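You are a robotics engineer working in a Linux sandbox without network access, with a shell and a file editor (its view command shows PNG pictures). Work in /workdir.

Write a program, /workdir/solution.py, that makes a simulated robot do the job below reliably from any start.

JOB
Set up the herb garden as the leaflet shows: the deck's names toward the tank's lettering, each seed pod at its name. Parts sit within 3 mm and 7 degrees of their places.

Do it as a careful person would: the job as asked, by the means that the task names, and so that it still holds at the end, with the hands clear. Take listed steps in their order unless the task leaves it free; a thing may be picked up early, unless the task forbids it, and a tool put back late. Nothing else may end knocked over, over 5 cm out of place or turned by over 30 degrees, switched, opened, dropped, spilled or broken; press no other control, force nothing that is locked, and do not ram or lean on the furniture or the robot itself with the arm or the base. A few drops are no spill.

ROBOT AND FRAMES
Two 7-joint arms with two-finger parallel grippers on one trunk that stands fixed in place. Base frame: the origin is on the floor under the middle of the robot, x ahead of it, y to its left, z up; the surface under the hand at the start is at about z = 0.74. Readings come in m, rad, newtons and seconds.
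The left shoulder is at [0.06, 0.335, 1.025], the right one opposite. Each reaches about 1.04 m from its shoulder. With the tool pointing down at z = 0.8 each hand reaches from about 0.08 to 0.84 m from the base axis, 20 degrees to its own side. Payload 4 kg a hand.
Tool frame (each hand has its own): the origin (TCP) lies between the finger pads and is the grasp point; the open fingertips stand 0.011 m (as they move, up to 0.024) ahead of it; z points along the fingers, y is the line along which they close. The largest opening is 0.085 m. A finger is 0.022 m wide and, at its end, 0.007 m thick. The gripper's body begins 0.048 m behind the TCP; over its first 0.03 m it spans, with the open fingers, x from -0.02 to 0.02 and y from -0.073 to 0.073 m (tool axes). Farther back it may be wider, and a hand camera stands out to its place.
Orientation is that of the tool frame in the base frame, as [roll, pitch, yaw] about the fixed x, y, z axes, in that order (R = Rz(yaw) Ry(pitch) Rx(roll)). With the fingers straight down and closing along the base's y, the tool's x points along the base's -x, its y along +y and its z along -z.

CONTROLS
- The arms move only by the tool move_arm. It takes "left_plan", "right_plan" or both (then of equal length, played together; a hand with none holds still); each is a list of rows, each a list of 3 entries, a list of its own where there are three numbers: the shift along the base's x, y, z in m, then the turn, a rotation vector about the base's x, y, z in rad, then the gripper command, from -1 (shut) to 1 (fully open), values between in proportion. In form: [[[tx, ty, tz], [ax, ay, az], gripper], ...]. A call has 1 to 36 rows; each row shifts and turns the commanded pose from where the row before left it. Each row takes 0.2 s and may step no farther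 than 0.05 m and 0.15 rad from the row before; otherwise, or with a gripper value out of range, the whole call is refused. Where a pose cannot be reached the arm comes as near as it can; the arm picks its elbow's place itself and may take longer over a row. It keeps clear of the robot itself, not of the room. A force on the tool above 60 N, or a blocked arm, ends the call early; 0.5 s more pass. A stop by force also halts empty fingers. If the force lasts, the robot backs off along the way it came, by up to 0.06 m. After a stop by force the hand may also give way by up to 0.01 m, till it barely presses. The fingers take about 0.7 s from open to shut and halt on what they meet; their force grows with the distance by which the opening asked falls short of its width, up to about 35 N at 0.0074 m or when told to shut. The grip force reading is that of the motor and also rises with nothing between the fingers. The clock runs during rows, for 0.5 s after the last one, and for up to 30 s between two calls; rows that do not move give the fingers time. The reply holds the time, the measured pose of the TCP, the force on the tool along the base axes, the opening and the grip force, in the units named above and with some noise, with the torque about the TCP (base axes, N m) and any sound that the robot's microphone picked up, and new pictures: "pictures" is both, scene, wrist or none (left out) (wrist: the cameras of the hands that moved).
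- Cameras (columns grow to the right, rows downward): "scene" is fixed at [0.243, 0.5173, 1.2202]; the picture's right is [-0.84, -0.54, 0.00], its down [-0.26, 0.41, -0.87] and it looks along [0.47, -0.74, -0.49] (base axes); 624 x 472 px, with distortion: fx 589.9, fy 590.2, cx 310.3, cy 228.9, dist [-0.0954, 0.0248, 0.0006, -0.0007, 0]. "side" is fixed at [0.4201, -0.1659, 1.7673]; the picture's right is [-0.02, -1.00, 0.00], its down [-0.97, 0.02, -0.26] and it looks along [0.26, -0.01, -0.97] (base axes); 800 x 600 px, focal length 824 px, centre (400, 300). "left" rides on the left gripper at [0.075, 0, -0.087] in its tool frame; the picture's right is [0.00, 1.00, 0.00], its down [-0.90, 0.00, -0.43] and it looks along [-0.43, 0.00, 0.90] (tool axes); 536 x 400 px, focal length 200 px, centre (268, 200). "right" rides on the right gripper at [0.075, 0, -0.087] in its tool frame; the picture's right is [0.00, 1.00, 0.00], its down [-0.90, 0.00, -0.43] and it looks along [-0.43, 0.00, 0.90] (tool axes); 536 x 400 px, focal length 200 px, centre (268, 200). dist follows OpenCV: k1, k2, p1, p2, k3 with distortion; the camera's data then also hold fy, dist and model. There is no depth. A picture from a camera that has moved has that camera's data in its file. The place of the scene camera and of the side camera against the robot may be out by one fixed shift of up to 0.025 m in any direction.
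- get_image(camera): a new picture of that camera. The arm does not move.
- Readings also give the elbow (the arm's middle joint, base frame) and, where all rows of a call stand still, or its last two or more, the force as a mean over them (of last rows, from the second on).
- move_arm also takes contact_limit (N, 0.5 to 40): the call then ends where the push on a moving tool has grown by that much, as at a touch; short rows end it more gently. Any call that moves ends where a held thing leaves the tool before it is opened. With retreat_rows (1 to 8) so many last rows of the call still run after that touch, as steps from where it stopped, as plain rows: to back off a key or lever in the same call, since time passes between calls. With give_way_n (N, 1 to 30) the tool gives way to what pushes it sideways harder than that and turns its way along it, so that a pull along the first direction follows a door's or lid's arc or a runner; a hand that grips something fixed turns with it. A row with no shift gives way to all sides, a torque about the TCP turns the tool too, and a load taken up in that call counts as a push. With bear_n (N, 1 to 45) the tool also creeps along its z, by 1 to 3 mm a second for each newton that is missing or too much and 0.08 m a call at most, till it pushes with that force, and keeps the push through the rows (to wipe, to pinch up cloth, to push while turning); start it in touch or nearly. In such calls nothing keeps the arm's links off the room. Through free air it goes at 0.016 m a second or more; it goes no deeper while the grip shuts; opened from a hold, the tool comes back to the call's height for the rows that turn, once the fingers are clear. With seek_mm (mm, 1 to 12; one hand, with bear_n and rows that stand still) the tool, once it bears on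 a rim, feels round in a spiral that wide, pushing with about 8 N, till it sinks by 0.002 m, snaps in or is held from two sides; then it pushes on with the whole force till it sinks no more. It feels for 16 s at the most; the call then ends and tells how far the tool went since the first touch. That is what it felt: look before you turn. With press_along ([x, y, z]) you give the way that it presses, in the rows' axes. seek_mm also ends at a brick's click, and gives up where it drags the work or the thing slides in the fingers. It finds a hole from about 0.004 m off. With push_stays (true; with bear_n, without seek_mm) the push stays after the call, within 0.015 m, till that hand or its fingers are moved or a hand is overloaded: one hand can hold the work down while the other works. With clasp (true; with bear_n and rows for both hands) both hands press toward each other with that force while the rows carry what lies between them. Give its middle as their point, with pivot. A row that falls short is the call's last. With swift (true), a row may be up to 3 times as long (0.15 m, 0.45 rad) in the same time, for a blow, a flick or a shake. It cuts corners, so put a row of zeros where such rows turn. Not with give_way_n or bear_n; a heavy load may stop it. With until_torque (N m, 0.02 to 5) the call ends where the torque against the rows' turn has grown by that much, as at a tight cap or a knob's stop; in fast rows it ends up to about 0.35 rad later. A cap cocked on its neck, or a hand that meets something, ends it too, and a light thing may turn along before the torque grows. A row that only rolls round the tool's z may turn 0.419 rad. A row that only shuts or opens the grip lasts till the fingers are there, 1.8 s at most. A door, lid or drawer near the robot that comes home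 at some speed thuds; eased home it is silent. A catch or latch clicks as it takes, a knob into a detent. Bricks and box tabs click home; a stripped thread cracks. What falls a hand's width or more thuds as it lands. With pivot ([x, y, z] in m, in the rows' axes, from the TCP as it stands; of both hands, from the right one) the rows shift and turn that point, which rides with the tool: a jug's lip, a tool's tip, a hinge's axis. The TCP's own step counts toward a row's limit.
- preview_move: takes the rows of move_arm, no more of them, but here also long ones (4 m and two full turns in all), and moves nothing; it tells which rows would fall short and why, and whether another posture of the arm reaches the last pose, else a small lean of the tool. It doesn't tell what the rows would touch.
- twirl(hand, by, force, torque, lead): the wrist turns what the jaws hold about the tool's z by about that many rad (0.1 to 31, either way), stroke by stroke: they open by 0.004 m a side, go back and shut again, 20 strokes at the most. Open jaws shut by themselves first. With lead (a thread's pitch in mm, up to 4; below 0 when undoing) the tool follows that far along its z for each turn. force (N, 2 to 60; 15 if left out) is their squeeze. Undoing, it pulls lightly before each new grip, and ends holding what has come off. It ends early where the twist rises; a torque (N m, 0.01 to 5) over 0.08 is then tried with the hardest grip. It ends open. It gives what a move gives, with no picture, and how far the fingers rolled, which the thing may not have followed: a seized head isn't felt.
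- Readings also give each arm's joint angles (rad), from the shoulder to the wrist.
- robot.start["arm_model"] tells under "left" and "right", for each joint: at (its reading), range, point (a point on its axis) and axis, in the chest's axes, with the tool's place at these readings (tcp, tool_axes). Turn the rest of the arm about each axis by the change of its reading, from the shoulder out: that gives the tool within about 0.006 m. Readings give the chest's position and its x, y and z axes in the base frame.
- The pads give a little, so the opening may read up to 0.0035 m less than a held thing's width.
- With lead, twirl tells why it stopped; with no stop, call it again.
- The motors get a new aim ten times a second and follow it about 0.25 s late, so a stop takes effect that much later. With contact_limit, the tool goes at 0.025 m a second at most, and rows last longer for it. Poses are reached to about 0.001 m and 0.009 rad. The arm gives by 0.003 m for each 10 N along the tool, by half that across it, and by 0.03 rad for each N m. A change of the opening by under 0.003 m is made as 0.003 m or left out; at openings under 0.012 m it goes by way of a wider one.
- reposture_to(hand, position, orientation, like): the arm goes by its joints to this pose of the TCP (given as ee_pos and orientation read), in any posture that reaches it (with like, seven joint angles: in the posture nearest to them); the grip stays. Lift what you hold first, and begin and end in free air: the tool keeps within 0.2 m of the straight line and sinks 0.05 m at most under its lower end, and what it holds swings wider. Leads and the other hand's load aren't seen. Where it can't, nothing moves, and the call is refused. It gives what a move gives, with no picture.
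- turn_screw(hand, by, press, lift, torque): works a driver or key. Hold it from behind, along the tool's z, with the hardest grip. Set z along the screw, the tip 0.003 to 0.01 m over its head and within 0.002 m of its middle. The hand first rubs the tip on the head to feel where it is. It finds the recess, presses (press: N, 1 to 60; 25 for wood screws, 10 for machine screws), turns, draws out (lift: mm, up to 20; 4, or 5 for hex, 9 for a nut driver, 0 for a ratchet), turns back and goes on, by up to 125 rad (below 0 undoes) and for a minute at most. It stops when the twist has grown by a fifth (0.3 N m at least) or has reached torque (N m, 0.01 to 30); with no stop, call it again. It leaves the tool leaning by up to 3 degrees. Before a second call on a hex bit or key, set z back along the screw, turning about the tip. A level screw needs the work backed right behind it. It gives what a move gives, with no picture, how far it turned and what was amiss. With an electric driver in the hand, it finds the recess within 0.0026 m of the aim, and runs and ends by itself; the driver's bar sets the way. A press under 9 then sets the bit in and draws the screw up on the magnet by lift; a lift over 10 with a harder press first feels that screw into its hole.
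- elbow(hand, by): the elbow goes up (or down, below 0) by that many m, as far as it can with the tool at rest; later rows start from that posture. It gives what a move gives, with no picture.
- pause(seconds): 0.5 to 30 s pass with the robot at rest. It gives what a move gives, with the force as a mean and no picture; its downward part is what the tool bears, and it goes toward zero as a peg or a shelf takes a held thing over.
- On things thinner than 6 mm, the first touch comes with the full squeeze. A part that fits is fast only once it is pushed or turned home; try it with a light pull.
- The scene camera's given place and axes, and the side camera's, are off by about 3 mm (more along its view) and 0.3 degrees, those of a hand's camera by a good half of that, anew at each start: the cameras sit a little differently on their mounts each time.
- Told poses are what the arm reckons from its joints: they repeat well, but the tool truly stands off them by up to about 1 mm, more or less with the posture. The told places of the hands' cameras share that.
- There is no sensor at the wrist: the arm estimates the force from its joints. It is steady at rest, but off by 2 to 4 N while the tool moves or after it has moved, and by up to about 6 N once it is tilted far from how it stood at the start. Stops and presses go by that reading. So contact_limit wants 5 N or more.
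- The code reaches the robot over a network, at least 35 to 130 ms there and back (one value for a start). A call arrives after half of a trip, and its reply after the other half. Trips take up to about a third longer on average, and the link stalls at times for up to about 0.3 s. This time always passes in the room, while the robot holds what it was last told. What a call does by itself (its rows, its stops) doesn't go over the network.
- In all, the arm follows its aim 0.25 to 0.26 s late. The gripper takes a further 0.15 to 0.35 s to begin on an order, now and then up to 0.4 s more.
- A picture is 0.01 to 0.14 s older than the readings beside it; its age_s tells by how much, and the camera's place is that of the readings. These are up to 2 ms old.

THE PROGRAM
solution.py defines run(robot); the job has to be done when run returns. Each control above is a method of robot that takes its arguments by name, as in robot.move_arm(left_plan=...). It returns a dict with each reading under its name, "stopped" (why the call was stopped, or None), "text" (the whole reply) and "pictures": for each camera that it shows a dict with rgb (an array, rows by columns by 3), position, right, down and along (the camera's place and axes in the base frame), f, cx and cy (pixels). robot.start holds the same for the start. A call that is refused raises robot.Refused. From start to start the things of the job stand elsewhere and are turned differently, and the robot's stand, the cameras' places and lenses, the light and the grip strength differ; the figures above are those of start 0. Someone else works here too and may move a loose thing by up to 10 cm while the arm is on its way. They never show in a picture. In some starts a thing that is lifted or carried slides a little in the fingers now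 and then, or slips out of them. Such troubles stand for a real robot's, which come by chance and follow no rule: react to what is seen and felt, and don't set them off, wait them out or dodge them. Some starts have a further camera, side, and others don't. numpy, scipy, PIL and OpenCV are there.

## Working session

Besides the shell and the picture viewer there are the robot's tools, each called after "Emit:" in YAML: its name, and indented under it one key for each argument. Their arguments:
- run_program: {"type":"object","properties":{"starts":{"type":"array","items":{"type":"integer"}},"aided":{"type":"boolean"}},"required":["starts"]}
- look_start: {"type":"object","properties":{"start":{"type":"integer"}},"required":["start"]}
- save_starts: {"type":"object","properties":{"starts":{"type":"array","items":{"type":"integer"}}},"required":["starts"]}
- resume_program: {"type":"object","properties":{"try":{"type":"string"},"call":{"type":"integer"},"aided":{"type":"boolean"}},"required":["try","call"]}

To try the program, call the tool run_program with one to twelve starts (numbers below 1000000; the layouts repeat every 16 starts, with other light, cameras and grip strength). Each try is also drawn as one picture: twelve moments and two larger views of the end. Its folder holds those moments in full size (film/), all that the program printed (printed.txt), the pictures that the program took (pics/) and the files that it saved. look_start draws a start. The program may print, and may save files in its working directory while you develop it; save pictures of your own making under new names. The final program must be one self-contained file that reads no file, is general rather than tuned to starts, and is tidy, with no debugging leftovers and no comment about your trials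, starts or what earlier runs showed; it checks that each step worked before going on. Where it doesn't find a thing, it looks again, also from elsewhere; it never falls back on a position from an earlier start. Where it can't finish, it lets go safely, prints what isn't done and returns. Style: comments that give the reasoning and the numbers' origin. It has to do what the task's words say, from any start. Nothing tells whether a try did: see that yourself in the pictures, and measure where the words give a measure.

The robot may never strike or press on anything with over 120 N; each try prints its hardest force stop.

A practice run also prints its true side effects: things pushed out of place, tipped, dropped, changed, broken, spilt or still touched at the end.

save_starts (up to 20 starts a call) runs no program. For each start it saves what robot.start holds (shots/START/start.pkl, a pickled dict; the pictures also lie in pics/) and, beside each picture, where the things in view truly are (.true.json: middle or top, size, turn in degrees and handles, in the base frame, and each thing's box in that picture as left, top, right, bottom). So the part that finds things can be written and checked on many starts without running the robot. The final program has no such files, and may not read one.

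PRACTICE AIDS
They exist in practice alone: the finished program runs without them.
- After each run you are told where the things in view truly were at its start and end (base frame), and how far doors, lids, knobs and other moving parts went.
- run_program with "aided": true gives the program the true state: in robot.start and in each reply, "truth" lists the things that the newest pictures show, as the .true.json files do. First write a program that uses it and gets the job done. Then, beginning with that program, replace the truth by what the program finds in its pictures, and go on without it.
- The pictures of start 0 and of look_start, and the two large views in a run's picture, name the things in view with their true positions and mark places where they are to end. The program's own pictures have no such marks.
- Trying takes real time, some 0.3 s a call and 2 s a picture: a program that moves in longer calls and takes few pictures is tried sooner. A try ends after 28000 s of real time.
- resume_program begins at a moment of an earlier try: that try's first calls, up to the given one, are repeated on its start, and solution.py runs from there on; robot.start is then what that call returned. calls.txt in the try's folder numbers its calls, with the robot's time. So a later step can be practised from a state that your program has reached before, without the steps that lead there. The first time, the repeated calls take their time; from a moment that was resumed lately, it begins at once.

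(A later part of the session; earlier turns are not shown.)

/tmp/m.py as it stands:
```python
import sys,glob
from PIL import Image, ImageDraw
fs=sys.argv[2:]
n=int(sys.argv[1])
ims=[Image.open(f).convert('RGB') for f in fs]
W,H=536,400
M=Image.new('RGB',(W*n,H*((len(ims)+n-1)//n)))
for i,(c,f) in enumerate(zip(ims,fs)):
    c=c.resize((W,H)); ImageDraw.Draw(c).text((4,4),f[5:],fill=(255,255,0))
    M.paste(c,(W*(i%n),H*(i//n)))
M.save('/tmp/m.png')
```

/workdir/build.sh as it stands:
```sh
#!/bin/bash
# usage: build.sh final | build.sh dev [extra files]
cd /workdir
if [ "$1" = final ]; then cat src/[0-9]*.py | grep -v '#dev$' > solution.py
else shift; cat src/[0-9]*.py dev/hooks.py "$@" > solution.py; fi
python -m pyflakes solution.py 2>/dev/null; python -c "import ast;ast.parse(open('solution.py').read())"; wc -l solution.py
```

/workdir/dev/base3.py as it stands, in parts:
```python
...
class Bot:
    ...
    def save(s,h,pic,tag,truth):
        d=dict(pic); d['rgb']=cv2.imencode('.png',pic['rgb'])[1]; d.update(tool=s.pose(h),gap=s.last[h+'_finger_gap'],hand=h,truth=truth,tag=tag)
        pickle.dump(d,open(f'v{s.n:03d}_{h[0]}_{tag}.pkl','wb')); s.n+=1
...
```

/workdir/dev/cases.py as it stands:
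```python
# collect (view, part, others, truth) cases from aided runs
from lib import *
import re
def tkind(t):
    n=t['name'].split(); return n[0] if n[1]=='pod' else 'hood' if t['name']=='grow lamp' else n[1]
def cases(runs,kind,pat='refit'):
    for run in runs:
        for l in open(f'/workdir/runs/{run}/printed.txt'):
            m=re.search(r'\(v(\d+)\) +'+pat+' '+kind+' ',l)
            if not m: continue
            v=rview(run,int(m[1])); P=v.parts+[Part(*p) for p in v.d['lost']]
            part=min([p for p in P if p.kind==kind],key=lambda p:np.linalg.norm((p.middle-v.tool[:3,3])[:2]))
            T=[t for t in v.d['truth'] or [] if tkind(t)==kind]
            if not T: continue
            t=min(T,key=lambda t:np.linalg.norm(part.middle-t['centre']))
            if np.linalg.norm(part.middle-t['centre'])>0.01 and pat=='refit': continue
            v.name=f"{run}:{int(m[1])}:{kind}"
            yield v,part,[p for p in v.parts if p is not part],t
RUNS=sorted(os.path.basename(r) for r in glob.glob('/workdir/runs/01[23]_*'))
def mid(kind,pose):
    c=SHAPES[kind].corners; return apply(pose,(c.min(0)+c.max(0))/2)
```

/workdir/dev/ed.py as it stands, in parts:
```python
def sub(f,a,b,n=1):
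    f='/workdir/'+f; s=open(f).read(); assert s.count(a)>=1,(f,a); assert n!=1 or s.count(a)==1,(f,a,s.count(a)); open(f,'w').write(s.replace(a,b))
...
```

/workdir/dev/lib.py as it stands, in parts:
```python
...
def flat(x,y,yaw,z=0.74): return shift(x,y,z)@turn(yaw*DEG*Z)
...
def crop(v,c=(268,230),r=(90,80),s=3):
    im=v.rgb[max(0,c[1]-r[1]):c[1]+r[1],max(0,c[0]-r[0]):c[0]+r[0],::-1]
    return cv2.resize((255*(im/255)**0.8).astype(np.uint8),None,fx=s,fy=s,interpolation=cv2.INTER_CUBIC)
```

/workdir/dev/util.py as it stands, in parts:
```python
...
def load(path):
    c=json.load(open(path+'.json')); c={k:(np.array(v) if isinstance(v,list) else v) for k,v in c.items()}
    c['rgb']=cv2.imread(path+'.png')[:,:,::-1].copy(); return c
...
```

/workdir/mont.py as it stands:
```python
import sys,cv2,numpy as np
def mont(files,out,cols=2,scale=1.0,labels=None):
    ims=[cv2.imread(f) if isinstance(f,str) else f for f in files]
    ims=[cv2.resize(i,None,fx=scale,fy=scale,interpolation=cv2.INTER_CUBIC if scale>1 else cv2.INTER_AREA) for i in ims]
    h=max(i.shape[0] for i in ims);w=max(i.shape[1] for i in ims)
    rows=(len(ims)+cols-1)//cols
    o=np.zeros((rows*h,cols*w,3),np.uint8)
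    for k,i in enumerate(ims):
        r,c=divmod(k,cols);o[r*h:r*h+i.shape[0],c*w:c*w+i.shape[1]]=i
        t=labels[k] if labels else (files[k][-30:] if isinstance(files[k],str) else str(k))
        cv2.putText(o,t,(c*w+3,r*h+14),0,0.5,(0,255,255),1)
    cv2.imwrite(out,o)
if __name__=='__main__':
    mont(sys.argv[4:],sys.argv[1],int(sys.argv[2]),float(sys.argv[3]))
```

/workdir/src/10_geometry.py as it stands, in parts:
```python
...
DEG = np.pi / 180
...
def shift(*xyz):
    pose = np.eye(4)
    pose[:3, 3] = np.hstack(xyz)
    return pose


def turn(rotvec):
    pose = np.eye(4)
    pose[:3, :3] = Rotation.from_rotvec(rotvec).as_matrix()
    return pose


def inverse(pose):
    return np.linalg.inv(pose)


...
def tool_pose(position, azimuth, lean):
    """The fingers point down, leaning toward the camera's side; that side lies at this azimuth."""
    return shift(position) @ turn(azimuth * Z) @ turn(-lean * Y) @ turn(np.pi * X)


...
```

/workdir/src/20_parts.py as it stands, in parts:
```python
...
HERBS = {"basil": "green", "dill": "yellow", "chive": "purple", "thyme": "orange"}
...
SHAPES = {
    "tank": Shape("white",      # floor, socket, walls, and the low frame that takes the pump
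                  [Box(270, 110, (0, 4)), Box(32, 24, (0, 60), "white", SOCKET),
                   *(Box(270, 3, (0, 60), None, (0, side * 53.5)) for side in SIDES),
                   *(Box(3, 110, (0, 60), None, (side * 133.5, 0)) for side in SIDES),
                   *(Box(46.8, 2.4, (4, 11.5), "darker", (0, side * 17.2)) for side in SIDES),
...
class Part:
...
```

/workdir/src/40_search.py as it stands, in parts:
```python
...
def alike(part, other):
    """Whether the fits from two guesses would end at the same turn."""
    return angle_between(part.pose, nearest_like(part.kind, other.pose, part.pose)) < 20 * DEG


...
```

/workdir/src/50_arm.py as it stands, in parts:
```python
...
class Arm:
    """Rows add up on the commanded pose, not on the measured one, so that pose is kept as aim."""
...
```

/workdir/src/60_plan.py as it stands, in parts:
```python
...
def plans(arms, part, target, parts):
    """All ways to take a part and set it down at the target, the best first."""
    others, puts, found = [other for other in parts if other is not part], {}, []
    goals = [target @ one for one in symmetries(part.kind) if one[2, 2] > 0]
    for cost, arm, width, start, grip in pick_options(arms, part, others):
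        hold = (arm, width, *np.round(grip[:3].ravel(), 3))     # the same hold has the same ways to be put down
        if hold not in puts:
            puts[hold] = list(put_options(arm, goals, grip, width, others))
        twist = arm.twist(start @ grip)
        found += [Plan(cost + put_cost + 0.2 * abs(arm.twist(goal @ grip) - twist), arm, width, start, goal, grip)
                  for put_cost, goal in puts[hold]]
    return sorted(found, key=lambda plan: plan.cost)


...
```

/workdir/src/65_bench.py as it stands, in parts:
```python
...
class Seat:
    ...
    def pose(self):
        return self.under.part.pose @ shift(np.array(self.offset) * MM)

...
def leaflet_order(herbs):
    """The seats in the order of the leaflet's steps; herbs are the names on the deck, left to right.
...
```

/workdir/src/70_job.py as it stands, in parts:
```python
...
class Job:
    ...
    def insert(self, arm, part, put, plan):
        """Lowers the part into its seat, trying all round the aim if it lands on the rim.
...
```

Emit:
run_program:
  starts: [500,501,503,504]
  aided: true

```text
start 500: the program ran to its end; ended at 777 s after 541 calls; force stops 0; side effects: none; picture: runs/034_start500/film.png
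truly, at the start (base frame, m): garden tank middle [0.713, -0.161, 0.77], turned -92.0 degrees; water pump middle [0.52, 0.098, 0.763], turned -82.0 degrees; planting deck middle [0.525, -0.141, 0.754], turned -95.0 degrees; grow basket middle [0.642, 0.029, 0.759], turned -82.0 degrees; basil pod middle [0.55, -0.476, 0.764], turned -121.0 degrees; grow dome middle [0.612, -0.357, 0.758], turned -104.0 degrees; grow basket middle [0.675, 0.101, 0.759], turned -105.0 degrees; dill pod middle [0.528, -0.339, 0.764], turned -90.0 degrees; grow dome middle [0.768, -0.443, 0.758], turned -80.0 degrees; grow basket middle [0.725, 0.028, 0.759], turned -103.0 degrees; chive pod middle [0.455, -0.364, 0.764], turned -100.0 degrees; grow dome middle [0.783, -0.36, 0.758], turned -96.0 degrees; grow basket middle [0.835, 0.106, 0.759], turned -81.0 degrees; thyme pod middle [0.64, -0.436, 0.764], turned -61.0 degrees; grow dome middle [0.709, -0.364, 0.758], turned -94.0 degrees; lamp post middle [0.575, 0.11, 0.747], turned 8.0 degrees
truly, at the end (base frame, m): garden tank middle [0.713, -0.161, 0.77], turned -92.0 degrees; water pump middle [0.701, -0.16, 0.767], turned -92.0 degrees; planting deck middle [0.7, -0.16, 0.807], turned -92.0 degrees; grow basket middle [0.703, -0.258, 0.795], turned -101.0 degrees; basil pod middle [0.709, -0.062, 0.804], turned -89.0 degrees; grow dome middle [0.703, -0.258, 0.822], turned -91.0 degrees; grow basket middle [0.705, -0.2, 0.795], turned -78.0 degrees; dill pod middle [0.707, -0.12, 0.804], turned -62.0 degrees; grow dome middle [0.708, -0.119, 0.822], turned -37.0 degrees; grow basket middle [0.707, -0.12, 0.795], turned -90.0 degrees; chive pod middle [0.705, -0.2, 0.804], turned -88.0 degrees; grow dome middle [0.71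, -0.062, 0.822], turned -38.0 degrees; grow basket middle [0.709, -0.062, 0.795], turned -127.0 degrees; thyme pod middle [0.703, -0.258, 0.804], turned -50.0 degrees; grow dome middle [0.705, -0.199, 0.822], turned -81.0 degrees; lamp post middle [0.768, -0.162, 0.845], turned -92.0 degrees
'garden tank', -92.0, 0), ('water pump', -92.0, 0), ('lamp post', -92.0, 1)]
The garden is set up.

start 501: the program ran to its end; ended at 791 s after 536 calls; force stops 0; side effects: none; picture: runs/034_start501/film.png
truly, at the start (base frame, m): garden tank middle [0.7, -0.168, 0.77], turned -97.0 degrees; water pump middle [0.466, 0.05, 0.763], turned -64.0 degrees; planting deck middle [0.5, -0.175, 0.754], turned -86.0 degrees; grow basket middle [0.647, 0.045, 0.759], turned -79.0 degrees; basil pod middle [0.466, -0.412, 0.764], turned -88.0 degrees; grow dome middle [0.61, -0.373, 0.758], turned -88.0 degrees; grow basket middle [0.797, 0.07, 0.759], turned -62.0 degrees; dill pod middle [0.54, -0.343, 0.764], turned -80.0 degrees; grow dome middle [0.578, -0.471, 0.758], turned -83.0 degrees; grow basket middle [0.714, 0.064, 0.759], turned -87.0 degrees; chive pod middle [0.439, -0.355, 0.764], turned -106.0 degrees; grow dome middle [0.773, -0.369, 0.758], turned -87.0 degrees; grow basket middle [0.646, 0.127, 0.759], turned -123.0 degrees; thyme pod middle [0.509, -0.437, 0.764], turned -90.0 degrees; grow dome middle [0.66, -0.445, 0.758], turned -83.0 degrees; lamp post middle [0.53, 0.088, 0.747], turned 7.0 degrees
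truly, at the end (base frame, m): garden tank middle [0.701, -0.169, 0.77], turned -97.0 degrees; water pump middle [0.687, -0.166, 0.767], turned -97.0 degrees; planting deck middle [0.688, -0.167, 0.807], turned -97.0 degrees; grow basket middle [0.682, -0.264, 0.795], turned -102.0 degrees; basil pod middle [0.706, -0.07, 0.804], turned -49.0 degrees; grow dome middle [0.69, -0.208, 0.822], turned -65.0 degrees; grow basket middle [0.706, -0.07, 0.795], turned -82.0 degrees; dill pod middle [0.7, -0.128, 0.804], turned -56.0 degrees; grow dome middle [0.682, -0.264, 0.822], turned -60.0 degrees; grow basket middle [0.7, -0.127, 0.795], turned -64.0 degrees; chive pod middle [0.689, -0.208, 0.804], turned -80.0 degrees; grow dome middle [0.707, -0.07, 0.822], turned -64.0 degrees; grow basket middle [0.69, -0.208, 0.795], turned -130.0 degrees; thyme pod middle [0.682, -0.264, 0.804], turned -67.0 degrees; grow dome middle [0.7, -0.127, 0.822], turned -46.0 degrees; lamp post middle [0.755, -0.176, 0.845], turned 83.0 degrees
garden tank', -97.0, 0), ('water pump', -97.0, 0), ('lamp post', 83.0, 179)]
The garden is set up.

start 503: the program ran to its end; ended at 807 s after 582 calls; force stops 0; side effects: none; picture: runs/034_start503/film.png
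truly, at the start (base frame, m): garden tank middle [0.7, -0.185, 0.77], turned -91.0 degrees; water pump middle [0.504, 0.059, 0.763], turned -79.0 degrees; planting deck middle [0.529, -0.169, 0.754], turned -80.0 degrees; grow basket middle [0.653, 0.041, 0.759], turned -103.0 degrees; basil pod middle [0.451, -0.382, 0.764], turned -98.0 degrees; grow dome middle [0.613, -0.363, 0.758], turned -83.0 degrees; grow basket middle [0.645, 0.144, 0.759], turned -80.0 degrees; dill pod middle [0.526, -0.343, 0.764], turned -100.0 degrees; grow dome middle [0.619, -0.443, 0.758], turned -76.0 degrees; grow basket middle [0.739, 0.058, 0.759], turned -81.0 degrees; chive pod middle [0.475, -0.339, 0.764], turned -91.0 degrees; grow dome middle [0.742, -0.368, 0.758], turned -97.0 degrees; grow basket middle [0.818, 0.076, 0.759], turned -62.0 degrees; thyme pod middle [0.541, -0.407, 0.764], turned -75.0 degrees; grow dome middle [0.752, -0.466, 0.758], turned -93.0 degrees; lamp post middle [0.578, 0.137, 0.747], turned -10.0 degrees
truly, at the end (base frame, m): garden tank middle [0.7, -0.185, 0.77], turned -91.0 degrees; water pump middle [0.687, -0.185, 0.767], turned -91.0 degrees; planting deck middle [0.686, -0.185, 0.807], turned -91.0 degrees; grow basket middle [0.69, -0.282, 0.795], turned -105.0 degrees; basil pod middle [0.694, -0.086, 0.804], turned -71.0 degrees; grow dome middle [0.69, -0.282, 0.822], turned -67.0 degrees; grow basket middle [0.692, -0.224, 0.795], turned -52.0 degrees; dill pod middle [0.693, -0.143, 0.804], turned -72.0 degrees; grow dome middle [0.692, -0.224, 0.822], turned -47.0 degrees; grow basket middle [0.694, -0.144, 0.795], turned -39.0 degrees; chive pod middle [0.692, -0.224, 0.804], turned -73.0 degrees; grow dome middle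 [0.694, -0.144, 0.822], turned -83.0 degrees; grow basket middle [0.694, -0.086, 0.795], turned -91.0 degrees; thyme pod middle [0.689, -0.282, 0.804], turned -61.0 degrees; grow dome middle [0.694, -0.086, 0.822], turned -64.0 degrees; lamp post middle [0.755, -0.186, 0.845], turned -91.0 degrees
'garden tank', -91.0, 0), ('water pump', -91.0, 0), ('lamp post', -91.0, 1)]
The garden is set up.

start 504: the program ran to its end; ended at 772 s after 553 calls; force stops 0; side effects: none; picture: runs/034_start504/film.png
truly, at the start (base frame, m): garden tank middle [0.713, -0.166, 0.77], turned -76.0 degrees; water pump middle [0.462, 0.039, 0.763], turned -95.0 degrees; planting deck middle [0.493, -0.175, 0.754], turned -91.0 degrees; grow basket middle [0.794, 0.023, 0.759], turned -86.0 degrees; basil pod middle [0.46, -0.429, 0.764], turned -94.0 degrees; grow dome middle [0.598, -0.364, 0.758], turned -50.0 degrees; grow basket middle [0.649, 0.06, 0.759], turned -112.0 degrees; dill pod middle [0.536, -0.354, 0.764], turned -74.0 degrees; grow dome middle [0.586, -0.457, 0.758], turned -87.0 degrees; grow basket middle [0.847, -0.024, 0.759], turned -88.0 degrees; chive pod middle [0.483, -0.351, 0.764], turned -96.0 degrees; grow dome middle [0.738, -0.369, 0.758], turned -83.0 degrees; grow basket middle [0.613, 0.168, 0.759], turned -114.0 degrees; thyme pod middle [0.651, -0.444, 0.764], turned -78.0 degrees; grow dome middle [0.757, -0.445, 0.758], turned -57.0 degrees; lamp post middle [0.52, 0.087, 0.747], turned 9.0 degrees
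truly, at the end (base frame, m): garden tank middle [0.713, -0.166, 0.77], turned -76.0 degrees; water pump middle [0.7, -0.169, 0.767], turned -76.0 degrees; planting deck middle [0.7, -0.168, 0.807], turned -76.0 degrees; grow basket middle [0.697, -0.128, 0.795], turned -120.0 degrees; basil pod middle [0.684, -0.071, 0.804], turned -65.0 degrees; grow dome middle [0.729, -0.261, 0.822], turned -37.0 degrees; grow basket middle [0.73, -0.261, 0.795], turned -142.0 degrees; dill pod middle [0.697, -0.128, 0.804], turned -58.0 degrees; grow dome middle [0.716, -0.204, 0.822], turned -58.0 degrees; grow basket middle [0.684, -0.071, 0.795], turned -61.0 degrees; chive pod middle [0.716, -0.205, 0.804], turned -80.0 degrees; grow dome middle [0.697, -0.128, 0.822], turned -54.0 degrees; grow basket middle [0.716, -0.205, 0.795], turned -99.0 degrees; thyme pod middle [0.73, -0.261, 0.804], turned -64.0 degrees; grow dome middle [0.684, -0.07, 0.822], turned -13.0 degrees; lamp post middle [0.766, -0.153, 0.845], turned 104.0 degrees
arden tank', -76.0, 0), ('water pump', -76.0, 0), ('lamp post', 104.0, 179)]
The garden is set up.
```

```bash
cd /workdir && for s in 500 501 503 504; do echo == $s; grep -a "PICK\|^The \|) *The \|ENDTRUTH" runs/034_start$s/printed.txt | sed 's/(v[0-9]*)//g' | cut -c1-220; done; grep -a -B12 -A14 "jaws didn\|didn't get" runs/034_start503/printed.txt | sed 's/ *(v[0-9]*)//g' | cut -c1-230 | head -70
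```

```text
== 500
PICK pump right top end toward [-0. -0.  1.] x [ 0.1 -1.  -0. ] goal x [-0. -1. -0.] [(-82.0, 0)]
PICK post left top end toward [-0.1  1.   0. ] x [-1.  -0.1  0. ] goal x [0. 1. 0.] [(8.0, 90)]
ENDTRUTH [('garden tank', -92.0, 0), ('water pump', -92.0, 0), ('lamp post', -92.0, 1)]
The garden is set up.
== 501
PICK pump right top end toward [-0. -0.  1.] x [ 0.4 -0.9 -0. ] goal x [-0.1 -1.   0. ] [(-64.0, 0)]
PICK post left top end toward [ 0.1 -1.  -0. ] x [-1.  -0.1  0. ] goal x [-0.1 -1.   0. ] [(7.0, 90)]
ENDTRUTH [('garden tank', -97.0, 0), ('water pump', -97.0, 0), ('lamp post', 83.0, 179)]
The garden is set up.
== 503
PICK pump right top end toward [-0.  0.  1.] x [ 0.2 -1.   0. ] goal x [-0. -1.  0.] [(-79.0, 0)]
The dome: it isn't between the fingers.
PICK post left top end toward [ 0.2  1.  -0. ] x [-1.   0.2 -0. ] goal x [0. 1. 0.] [(-10.0, 90)]
ENDTRUTH [('garden tank', -91.0, 0), ('water pump', -91.0, 0), ('lamp post', -91.0, 1)]
The garden is set up.
== 504
PICK pump right top end toward [0. 0. 1.] x [-0.1 -1.   0. ] goal x [ 0.2 -1.   0. ] [(-95.0, 0)]
PICK post right top end toward [ 0.1 -1.   0. ] x [-1.  -0.1  0. ] goal x [ 0.2 -1.   0. ] [(9.0, 90)]
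ENDTRUTH [('garden tank', -76.0, 0), ('water pump', -76.0, 0), ('lamp post', 104.0, 179)]
The garden is set up.
```

```bash
cd /workdir && python3 - <<'E'
from PIL import Image, ImageDraw
import glob
P='runs/033_start508/pics/'
fs=[P+'068_right.png',P+'096_right.png',P+'566_left.png',P+'570_left.png',P+'575_left.png',P+'583_left.png']
M=Image.new('RGB',(536*3,800))
for i,f in enumerate(fs):
    c=Image.open(f).convert('RGB'); ImageDraw.Draw(c).text((4,4),f[-14:],fill=(255,255,0)); M.paste(c,(536*(i%3),400*(i//3)))
M.save('/tmp/m.png')
im=Image.open('runs/033_start506/pics/615_right.png').convert('RGB').crop((300,0,536,320)).resize((944,1280),Image.LANCZOS).rotate(50,expand=False,resample=Image.BICUBIC)
im.resize((708,960)).save('/tmp/l.png')
E
```

```text
(no output)
```

View /tmp/m.png

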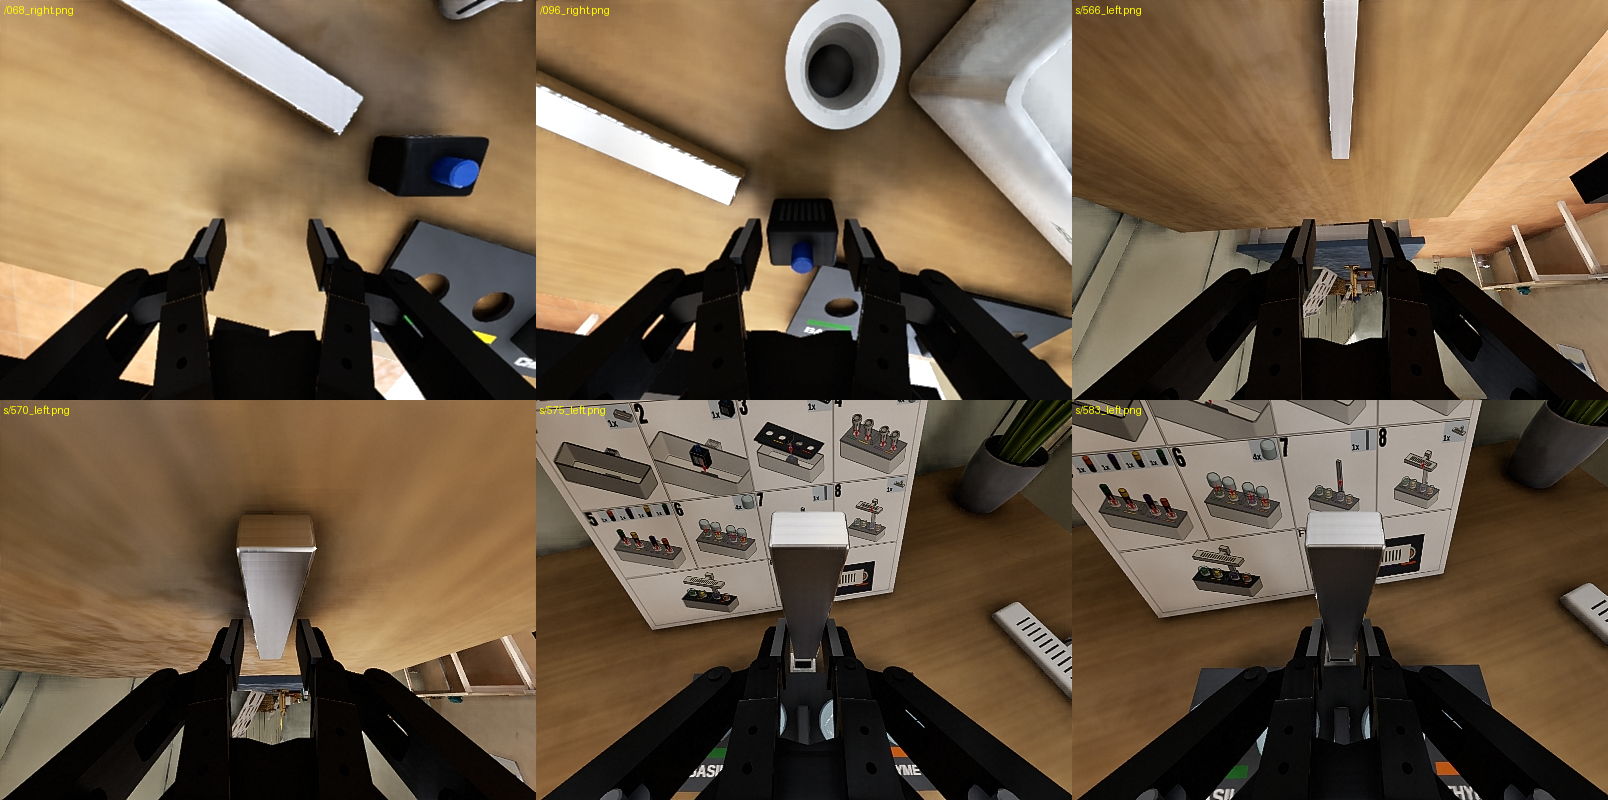

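View /tmp/l.png

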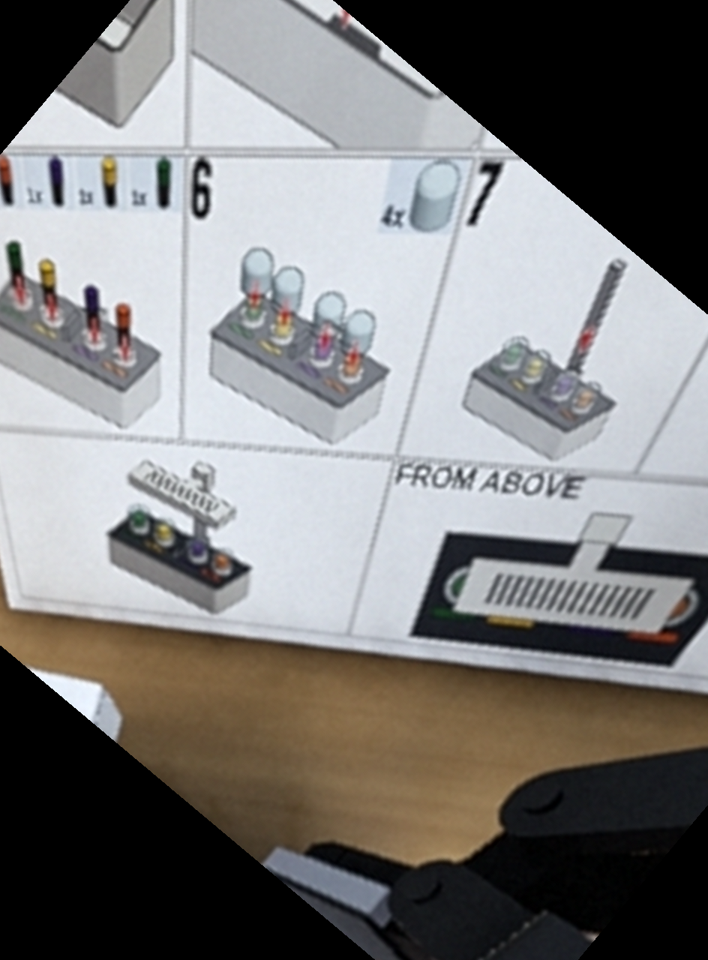

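```bash
cd /workdir && sed -n 1,60p dev/regress.py; sed -n 1,40p dev/lib.py; ls shots | wc -l
```

```text
import sys; sys.path.insert(0,'/workdir/dev')
from cases import *
from multiprocessing import Pool
note=lambda *a:None; vs=lambda *a:''; dpose=vs
import lib; lib.note=note; lib.vs=vs; lib.dpose=vs
def one(run):
    V=survey_views(run); truth={}
    for v in V:
        for t in v.d['truth'] or []: truth[tuple(t['centre'])]=t
    b=Bench(); deck=next(p for p in b.lost if p.kind=='deck'); deck.pose=find('deck',TABLE_Z,V,[]).pose; b.accept(deck)
    b.search(V)
    worst=0; bad=[]
    for p in b.parts:
        T=[t for t in truth.values() if tkind(t)==p.kind]
        if T:
            e=min(np.linalg.norm(mid(p.kind,p.pose)-t['centre']) for t in T); worst=max(worst,e)
            if e>0.004: bad.append((p.kind,round(e*1000)))
    return f"{run} worst {worst*1000:.1f} lost {[p.kind for p in b.lost]} {bad}"
if __name__=='__main__':
    runs=sorted(os.path.basename(r) for r in glob.glob('/workdir/runs/'+sys.argv[1]))
    with Pool(2) as P:
        for l in P.imap(one,runs): print(l,flush=True)
import sys,glob,json,os,pickle
sys.path.insert(0,'/workdir/dev'); sys.path.insert(0,'/workdir')
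for _f in sorted(glob.glob('/workdir/src/[0-9]*.py')): exec(compile(open(_f).read(),_f,'exec'),globals())
from util import load
from mont import mont
np.set_printoptions(precision=4, suppress=True, linewidth=170)
_CAM=np.array([[0,1,0],[-0.903,0,-0.4296],[-0.4296,0,0.903]])
def tool_of(c):
    A=unit(np.array([c[k] for k in('right','down','along')]))
    R=Rotation.from_matrix(A.T@np.linalg.inv(_CAM.T)).as_matrix()
    T=np.eye(4);T[:3,:3]=R;T[:3,3]=c['position']-R@np.array([0.0748,0,-0.0877]); return T
def lview(path,gap=0.0852,mount=np.eye(4)):
    c=load(path); v=View(c,gap,mount); v.path=path; return v
def flat(x,y,yaw,z=0.74): return shift(x,y,z)@turn(yaw*DEG*Z)
def desc(T):
    e=Rotation.from_matrix(T[:3,:3]).as_euler('xyz')/DEG
    return f"[{T[0,3]*1000:.1f} {T[1,3]*1000:.1f} {T[2,3]*1000:.1f}] rpy[{e[0]:.1f} {e[1]:.1f} {e[2]:.1f}]"
def draw(view,items,scale=4,pad=14,others=(),full=False,gamma=0.8):
    im=cv2.resize((255*(view.rgb[:,:,::-1]/255)**gamma).astype(np.uint8),None,fx=scale,fy=scale,interpolation=cv2.INTER_CUBIC)
    allp=[]
    for shape,pose in items:
        for g in visible_edges(shape,pose,view,others):
            paint,P,O=g[:3]
            off,n,s=find_edges(view,paint,P,O,2); q=view.project(P); allp.append(q)
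            for a,o,k in zip(q,off,s):
                cv2.circle(im,tuple(np.round((a+0.5)*scale-0.5).astype(int)),1,(0,255,0) if k>0.2 and abs(o)<1 else (0,0,255) if k>0.2 else (255,0,255),-1)
    if allp and not full:
        q=np.vstack(allp); lo=np.maximum(q.min(0)-pad,0).astype(int)*scale; hi=(q.max(0)+pad).astype(int)*scale
        im=im[lo[1]:hi[1],lo[0]:hi[0]]
    return im
def pload(f):
    d=pickle.load(open(f,'rb')); d['rgb']=cv2.imdecode(d['rgb'],1); return d
def pview(f,mount=np.eye(4)):
    d=pload(f); v=View(d,d['gap'],mount); v.d=d; v.path=os.path.basename(f); return v
_G={}
def gains_of(run,hand):
    if (run,hand) not in _G:
        f=f"/workdir/shots/{run.split('start')[1]}/start.pkl"
        _G[run,hand]=View(pickle.load(open(f,'rb'))['pictures'][hand],OPEN).balance()
    return _G[run,hand]
136
```

```bash
cd /workdir && cat > dev/twins.py <<'E'
import sys; sys.path.insert(0,'/workdir/dev')
from lib import *
from multiprocessing import Pool
def tkind(t):
    n=t['name'].split(); return n[0] if n[1]=='pod' else n[1]
class R: pass
def one(s):
    st=pickle.load(open(f'/workdir/shots/{s}/start.pkl','rb')); r=R(); r.start=st
    T={}
    for f in glob.glob(f'/workdir/shots/{s}/pics/*.true.json'):
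        t=json.load(open(f)); t=t if isinstance(t,list) else t.get('things',t)
        for x in t: T[tuple(x['centre'])]=x
    parts=[]
    for t in T.values():
        k=tkind(t)
        if k not in SHAPES: continue
        c=t['centre']; P=flat(c[0],c[1],t['yaw'],t['foot_top_z'][0])
        if k=='tank': P=P@shift(0,-0.013,0)
        if k=='post': P=flat(c[0],c[1],t['yaw'],c[2])@turn(-90*DEG*X)@shift(0,0,-0.08)
        parts.append(Part(k,P))
    g=lambda k:next((p for p in parts if p.kind==k),None)
    if not(g('tank') and g('post') and g('pump')): return None
    arms=[Arm(r,'right'),Arm(r,'left')]
    for a in arms: a.aim=tool_pose(a.rest,0,0)
    seats=leaflet_order(list(HERBS)); seats[0].part=g('tank')
    pl=plans(arms,g('pump'),seats[1].pose,parts)
    flip=lambda p: (p.goal@inverse(p.start)@g('pump').pose)[:3,0]@g('tank').pose[:3,0]<0
    a=[min([p.cost for p in pl if flip(p)==f],default=np.inf) for f in(False,True)]
    done=[g('tank')]
    for se in seats[1:-2]: se.part=Part(se.kind,se.pose); done.append(se.part)
    pl=plans(arms,g('post'),seats[-2].pose,done+[g('post')])
    b=[min([p.cost for p in pl if (p.start[1,2]>0)==f],default=np.inf) for f in(True,False)]
    best=next((p for p in pl if p.start[1,2]>0),None)
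    xs=(best.goal@inverse(best.start)@g('post').pose)[:3,0]@g('tank').pose[:3,0] if best else 0
    return s,a,b,best and best.arm.name,xs,pl[0].start[1,2]>0
if __name__=='__main__':
    S=sorted(int(os.path.basename(d)) for d in glob.glob('/workdir/shots/*'))
    with Pool(2) as P: out=[o for o in P.map(one,S) if o]
    A=np.array([o[1] for o in out]);B=np.array([o[2] for o in out])
    print(len(out))
    print('pump: unflipped - flipped',np.percentile(A[:,0]-A[:,1],[0,25,50,75,90,97,100]),'flipped best',(A[:,0]>A[:,1]).sum())
    print('post: far end - near end',np.percentile(B[:,0]-B[:,1],[0,25,50,75,90,97,100]),'near best',(B[:,0]>B[:,1]).sum())
    print('post far cost',np.percentile(B[:,0],[0,50,90,100]),'arms',[sum(o[3]==n for o in out) for n in('left','right',None)],'x same',sum(o[4]>0 for o in out))
E
time python3 dev/twins.py
```

```text
136
pump: unflipped - flipped [-1.503  -1.049  -0.8762 -0.5476 -0.4099 -0.3979 -0.3973] flipped best 0
post: far end - near end [-1.2255 -0.707  -0.0852  0.0486     nan     nan     nan] near best 44
post far cost [4.4505 4.6221    nan    nan] arms [118, 0, 18] x same 118
numpy/lib/_function_base_impl.py:4671: RuntimeWarning: invalid value encountered in subtract
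  diff_b_a = subtract(b, a)

real	1m7.550s
user	2m9.277s
sys	0m1.023s
```

```bash
cd /workdir && cat dev/ed.py | head -30 && python3 - <<'E'
import sys; sys.path.insert(0,'dev')
from ed import *
sub(P,'''        twist = arm.twist(start @ grip)
        found +=''','''        # The post's ends are alike. The hand leans over the one that goes up: better the one away from the garden.
        if part.kind == "post" and start[:3, 2] @ (target[:3, 3] - part.middle) > 0:
            cost += 1
        twist = arm.twist(start @ grip)
        found +=''')
E
sed -i 's/np.percentile(B\[:,0\]-B\[:,1\]/np.percentile((B[:,0]-B[:,1])[np.isfinite(B.sum(1))]/' dev/twins.py; python3 dev/twins.py 2>&1 | grep post
```

```text
def sub(f,a,b,n=1):
    f='/workdir/'+f; s=open(f).read(); assert s.count(a)>=1,(f,a); assert n!=1 or s.count(a)==1,(f,a,s.count(a)); open(f,'w').write(s.replace(a,b))
def between(f,a,b,new):
    f='/workdir/'+f; s=open(f).read(); i=s.index(a); j=s.index(b,i) if b else len(s); open(f,'w').write(s[:i]+new+s[j:])
G,K,V,S,A,P,B,J=('src/'+n+'.py' for n in '10_geometry 20_parts 30_vision 40_search 50_arm 60_plan 65_bench 70_job'.split())
H='dev/hooks.py'
post: far end - near end [-2.2255 -1.7099 -1.1441 -1.0027 -0.9111 -0.4301 -0.4288] near best 18
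post far cost [4.4505 4.6221    nan    nan] arms [118, 0, 18] x same 118
```

```bash
cd /workdir && ./build.sh final && ls runs/032_start503/pics/*.png | sed 's/.*\///' | awk -F_ '$1>380' | tr '\n' ' '; echo; python3 - <<'E'
import json,glob
for f in sorted(glob.glob('/workdir/runs/032_start503/pics/*.json')):
    n=int(f.split('/')[-1][:3])
    if 395<n<590:
        d=json.load(open(f)); print(n,[round(x,2) for x in d['position']],end='; ')
E
```

```text
1807 solution.py
390_right.png 393_right.png 398_right.png 402_right.png 410_right.png 421_right.png 424_right.png 430_right.png 442_right.png 445_right.png 448_right.png 451_right.png 454_right.png 458_right.png 467_right.png 477_right.png 480_right.png 485_right.png 490_right.png 498_right.png 508_right.png 512_right.png 516_right.png 531_right.png 534_right.png 537_right.png 540_right.png 544_right.png 548_right.png 557_right.png 567_right.png 571_left.png 575_left.png 583_left.png 591_left.png 610_left.png 615_right.png 618_right.png 621_right.png 624_right.png 629_right.png 633_right.png 641_right.png 652_right.png 655_right.png 658_right.png 661_right.png 
398 [0.8, -0.44, 0.88]; 402 [0.72, -0.04, 0.99]; 410 [0.72, -0.04, 0.96]; 421 [0.72, -0.04, 0.99]; 424 [0.77, -0.32, 0.99]; 430 [0.77, -0.32, 0.88]; 442 [0.7, -0.44, 0.96]; 445 [0.75, -0.36, 0.98]; 448 [0.7, -0.29, 0.96]; 451 [0.7, -0.29, 0.97]; 454 [0.7, -0.29, 0.85]; 458 [0.67, -0.06, 0.98]; 467 [0.67, -0.06, 0.94]; 477 [0.67, -0.06, 0.97]; 480 [0.64, -0.37, 0.97]; 485 [0.64, -0.37, 0.86]; 490 [0.7, -0.15, 0.98]; 498 [0.69, -0.15, 0.94]; 508 [0.69, -0.15, 0.97]; 512 [0.63, -0.29, 0.97]; 516 [0.63, -0.29, 0.86]; 531 [0.57, -0.44, 0.96]; 534 [0.62, -0.36, 0.99]; 537 [0.57, -0.29, 0.96]; 540 [0.64, -0.29, 0.98]; 544 [0.64, -0.3, 0.86]; 548 [0.73, -0.21, 0.99];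 557 [0.73, -0.22, 0.94]; 567 [0.73, -0.22, 0.98]; 571 [0.58, 0.14, 1.0]; 575 [0.58, 0.14, 0.88]; 583 [0.62, -0.18, 0.95]; 
```

```bash
cd /workdir && P=runs/032_start503/pics; python3 /tmp/m.py 3 $P/424_right.png $P/430_right.png $P/445_right.png $P/454_right.png $P/512_right.png $P/516_right.png $P/534_right.png $P/540_right.png $P/544_right.png; awk '$1>=470 && $1<=492' runs/032_start503/calls.txt | tr '\n' ';'
```

```text
470 641.7 s move_arm;471 642.4 s move_arm;472 643.5 s move_arm;473 644.5 s move_arm;474 645.9 s move_arm;475 653.8 s move_arm;476 654.5 s move_arm;477 656.2 s move_arm;478 657.4 s move_arm;479 658.9 s move_arm;480 659.1 s preview_move;481 666.0 s move_arm;482 666.8 s move_arm;483 666.8 s preview_move;484 671.0 s move_arm;485 671.7 s move_arm;486 671.8 s preview_move;487 675.9 s move_arm;488 676.7 s move_arm;489 680.4 s preview_move;490 682.9 s move_arm;491 683.6 s move_arm;492 688.8 s move_arm;
```

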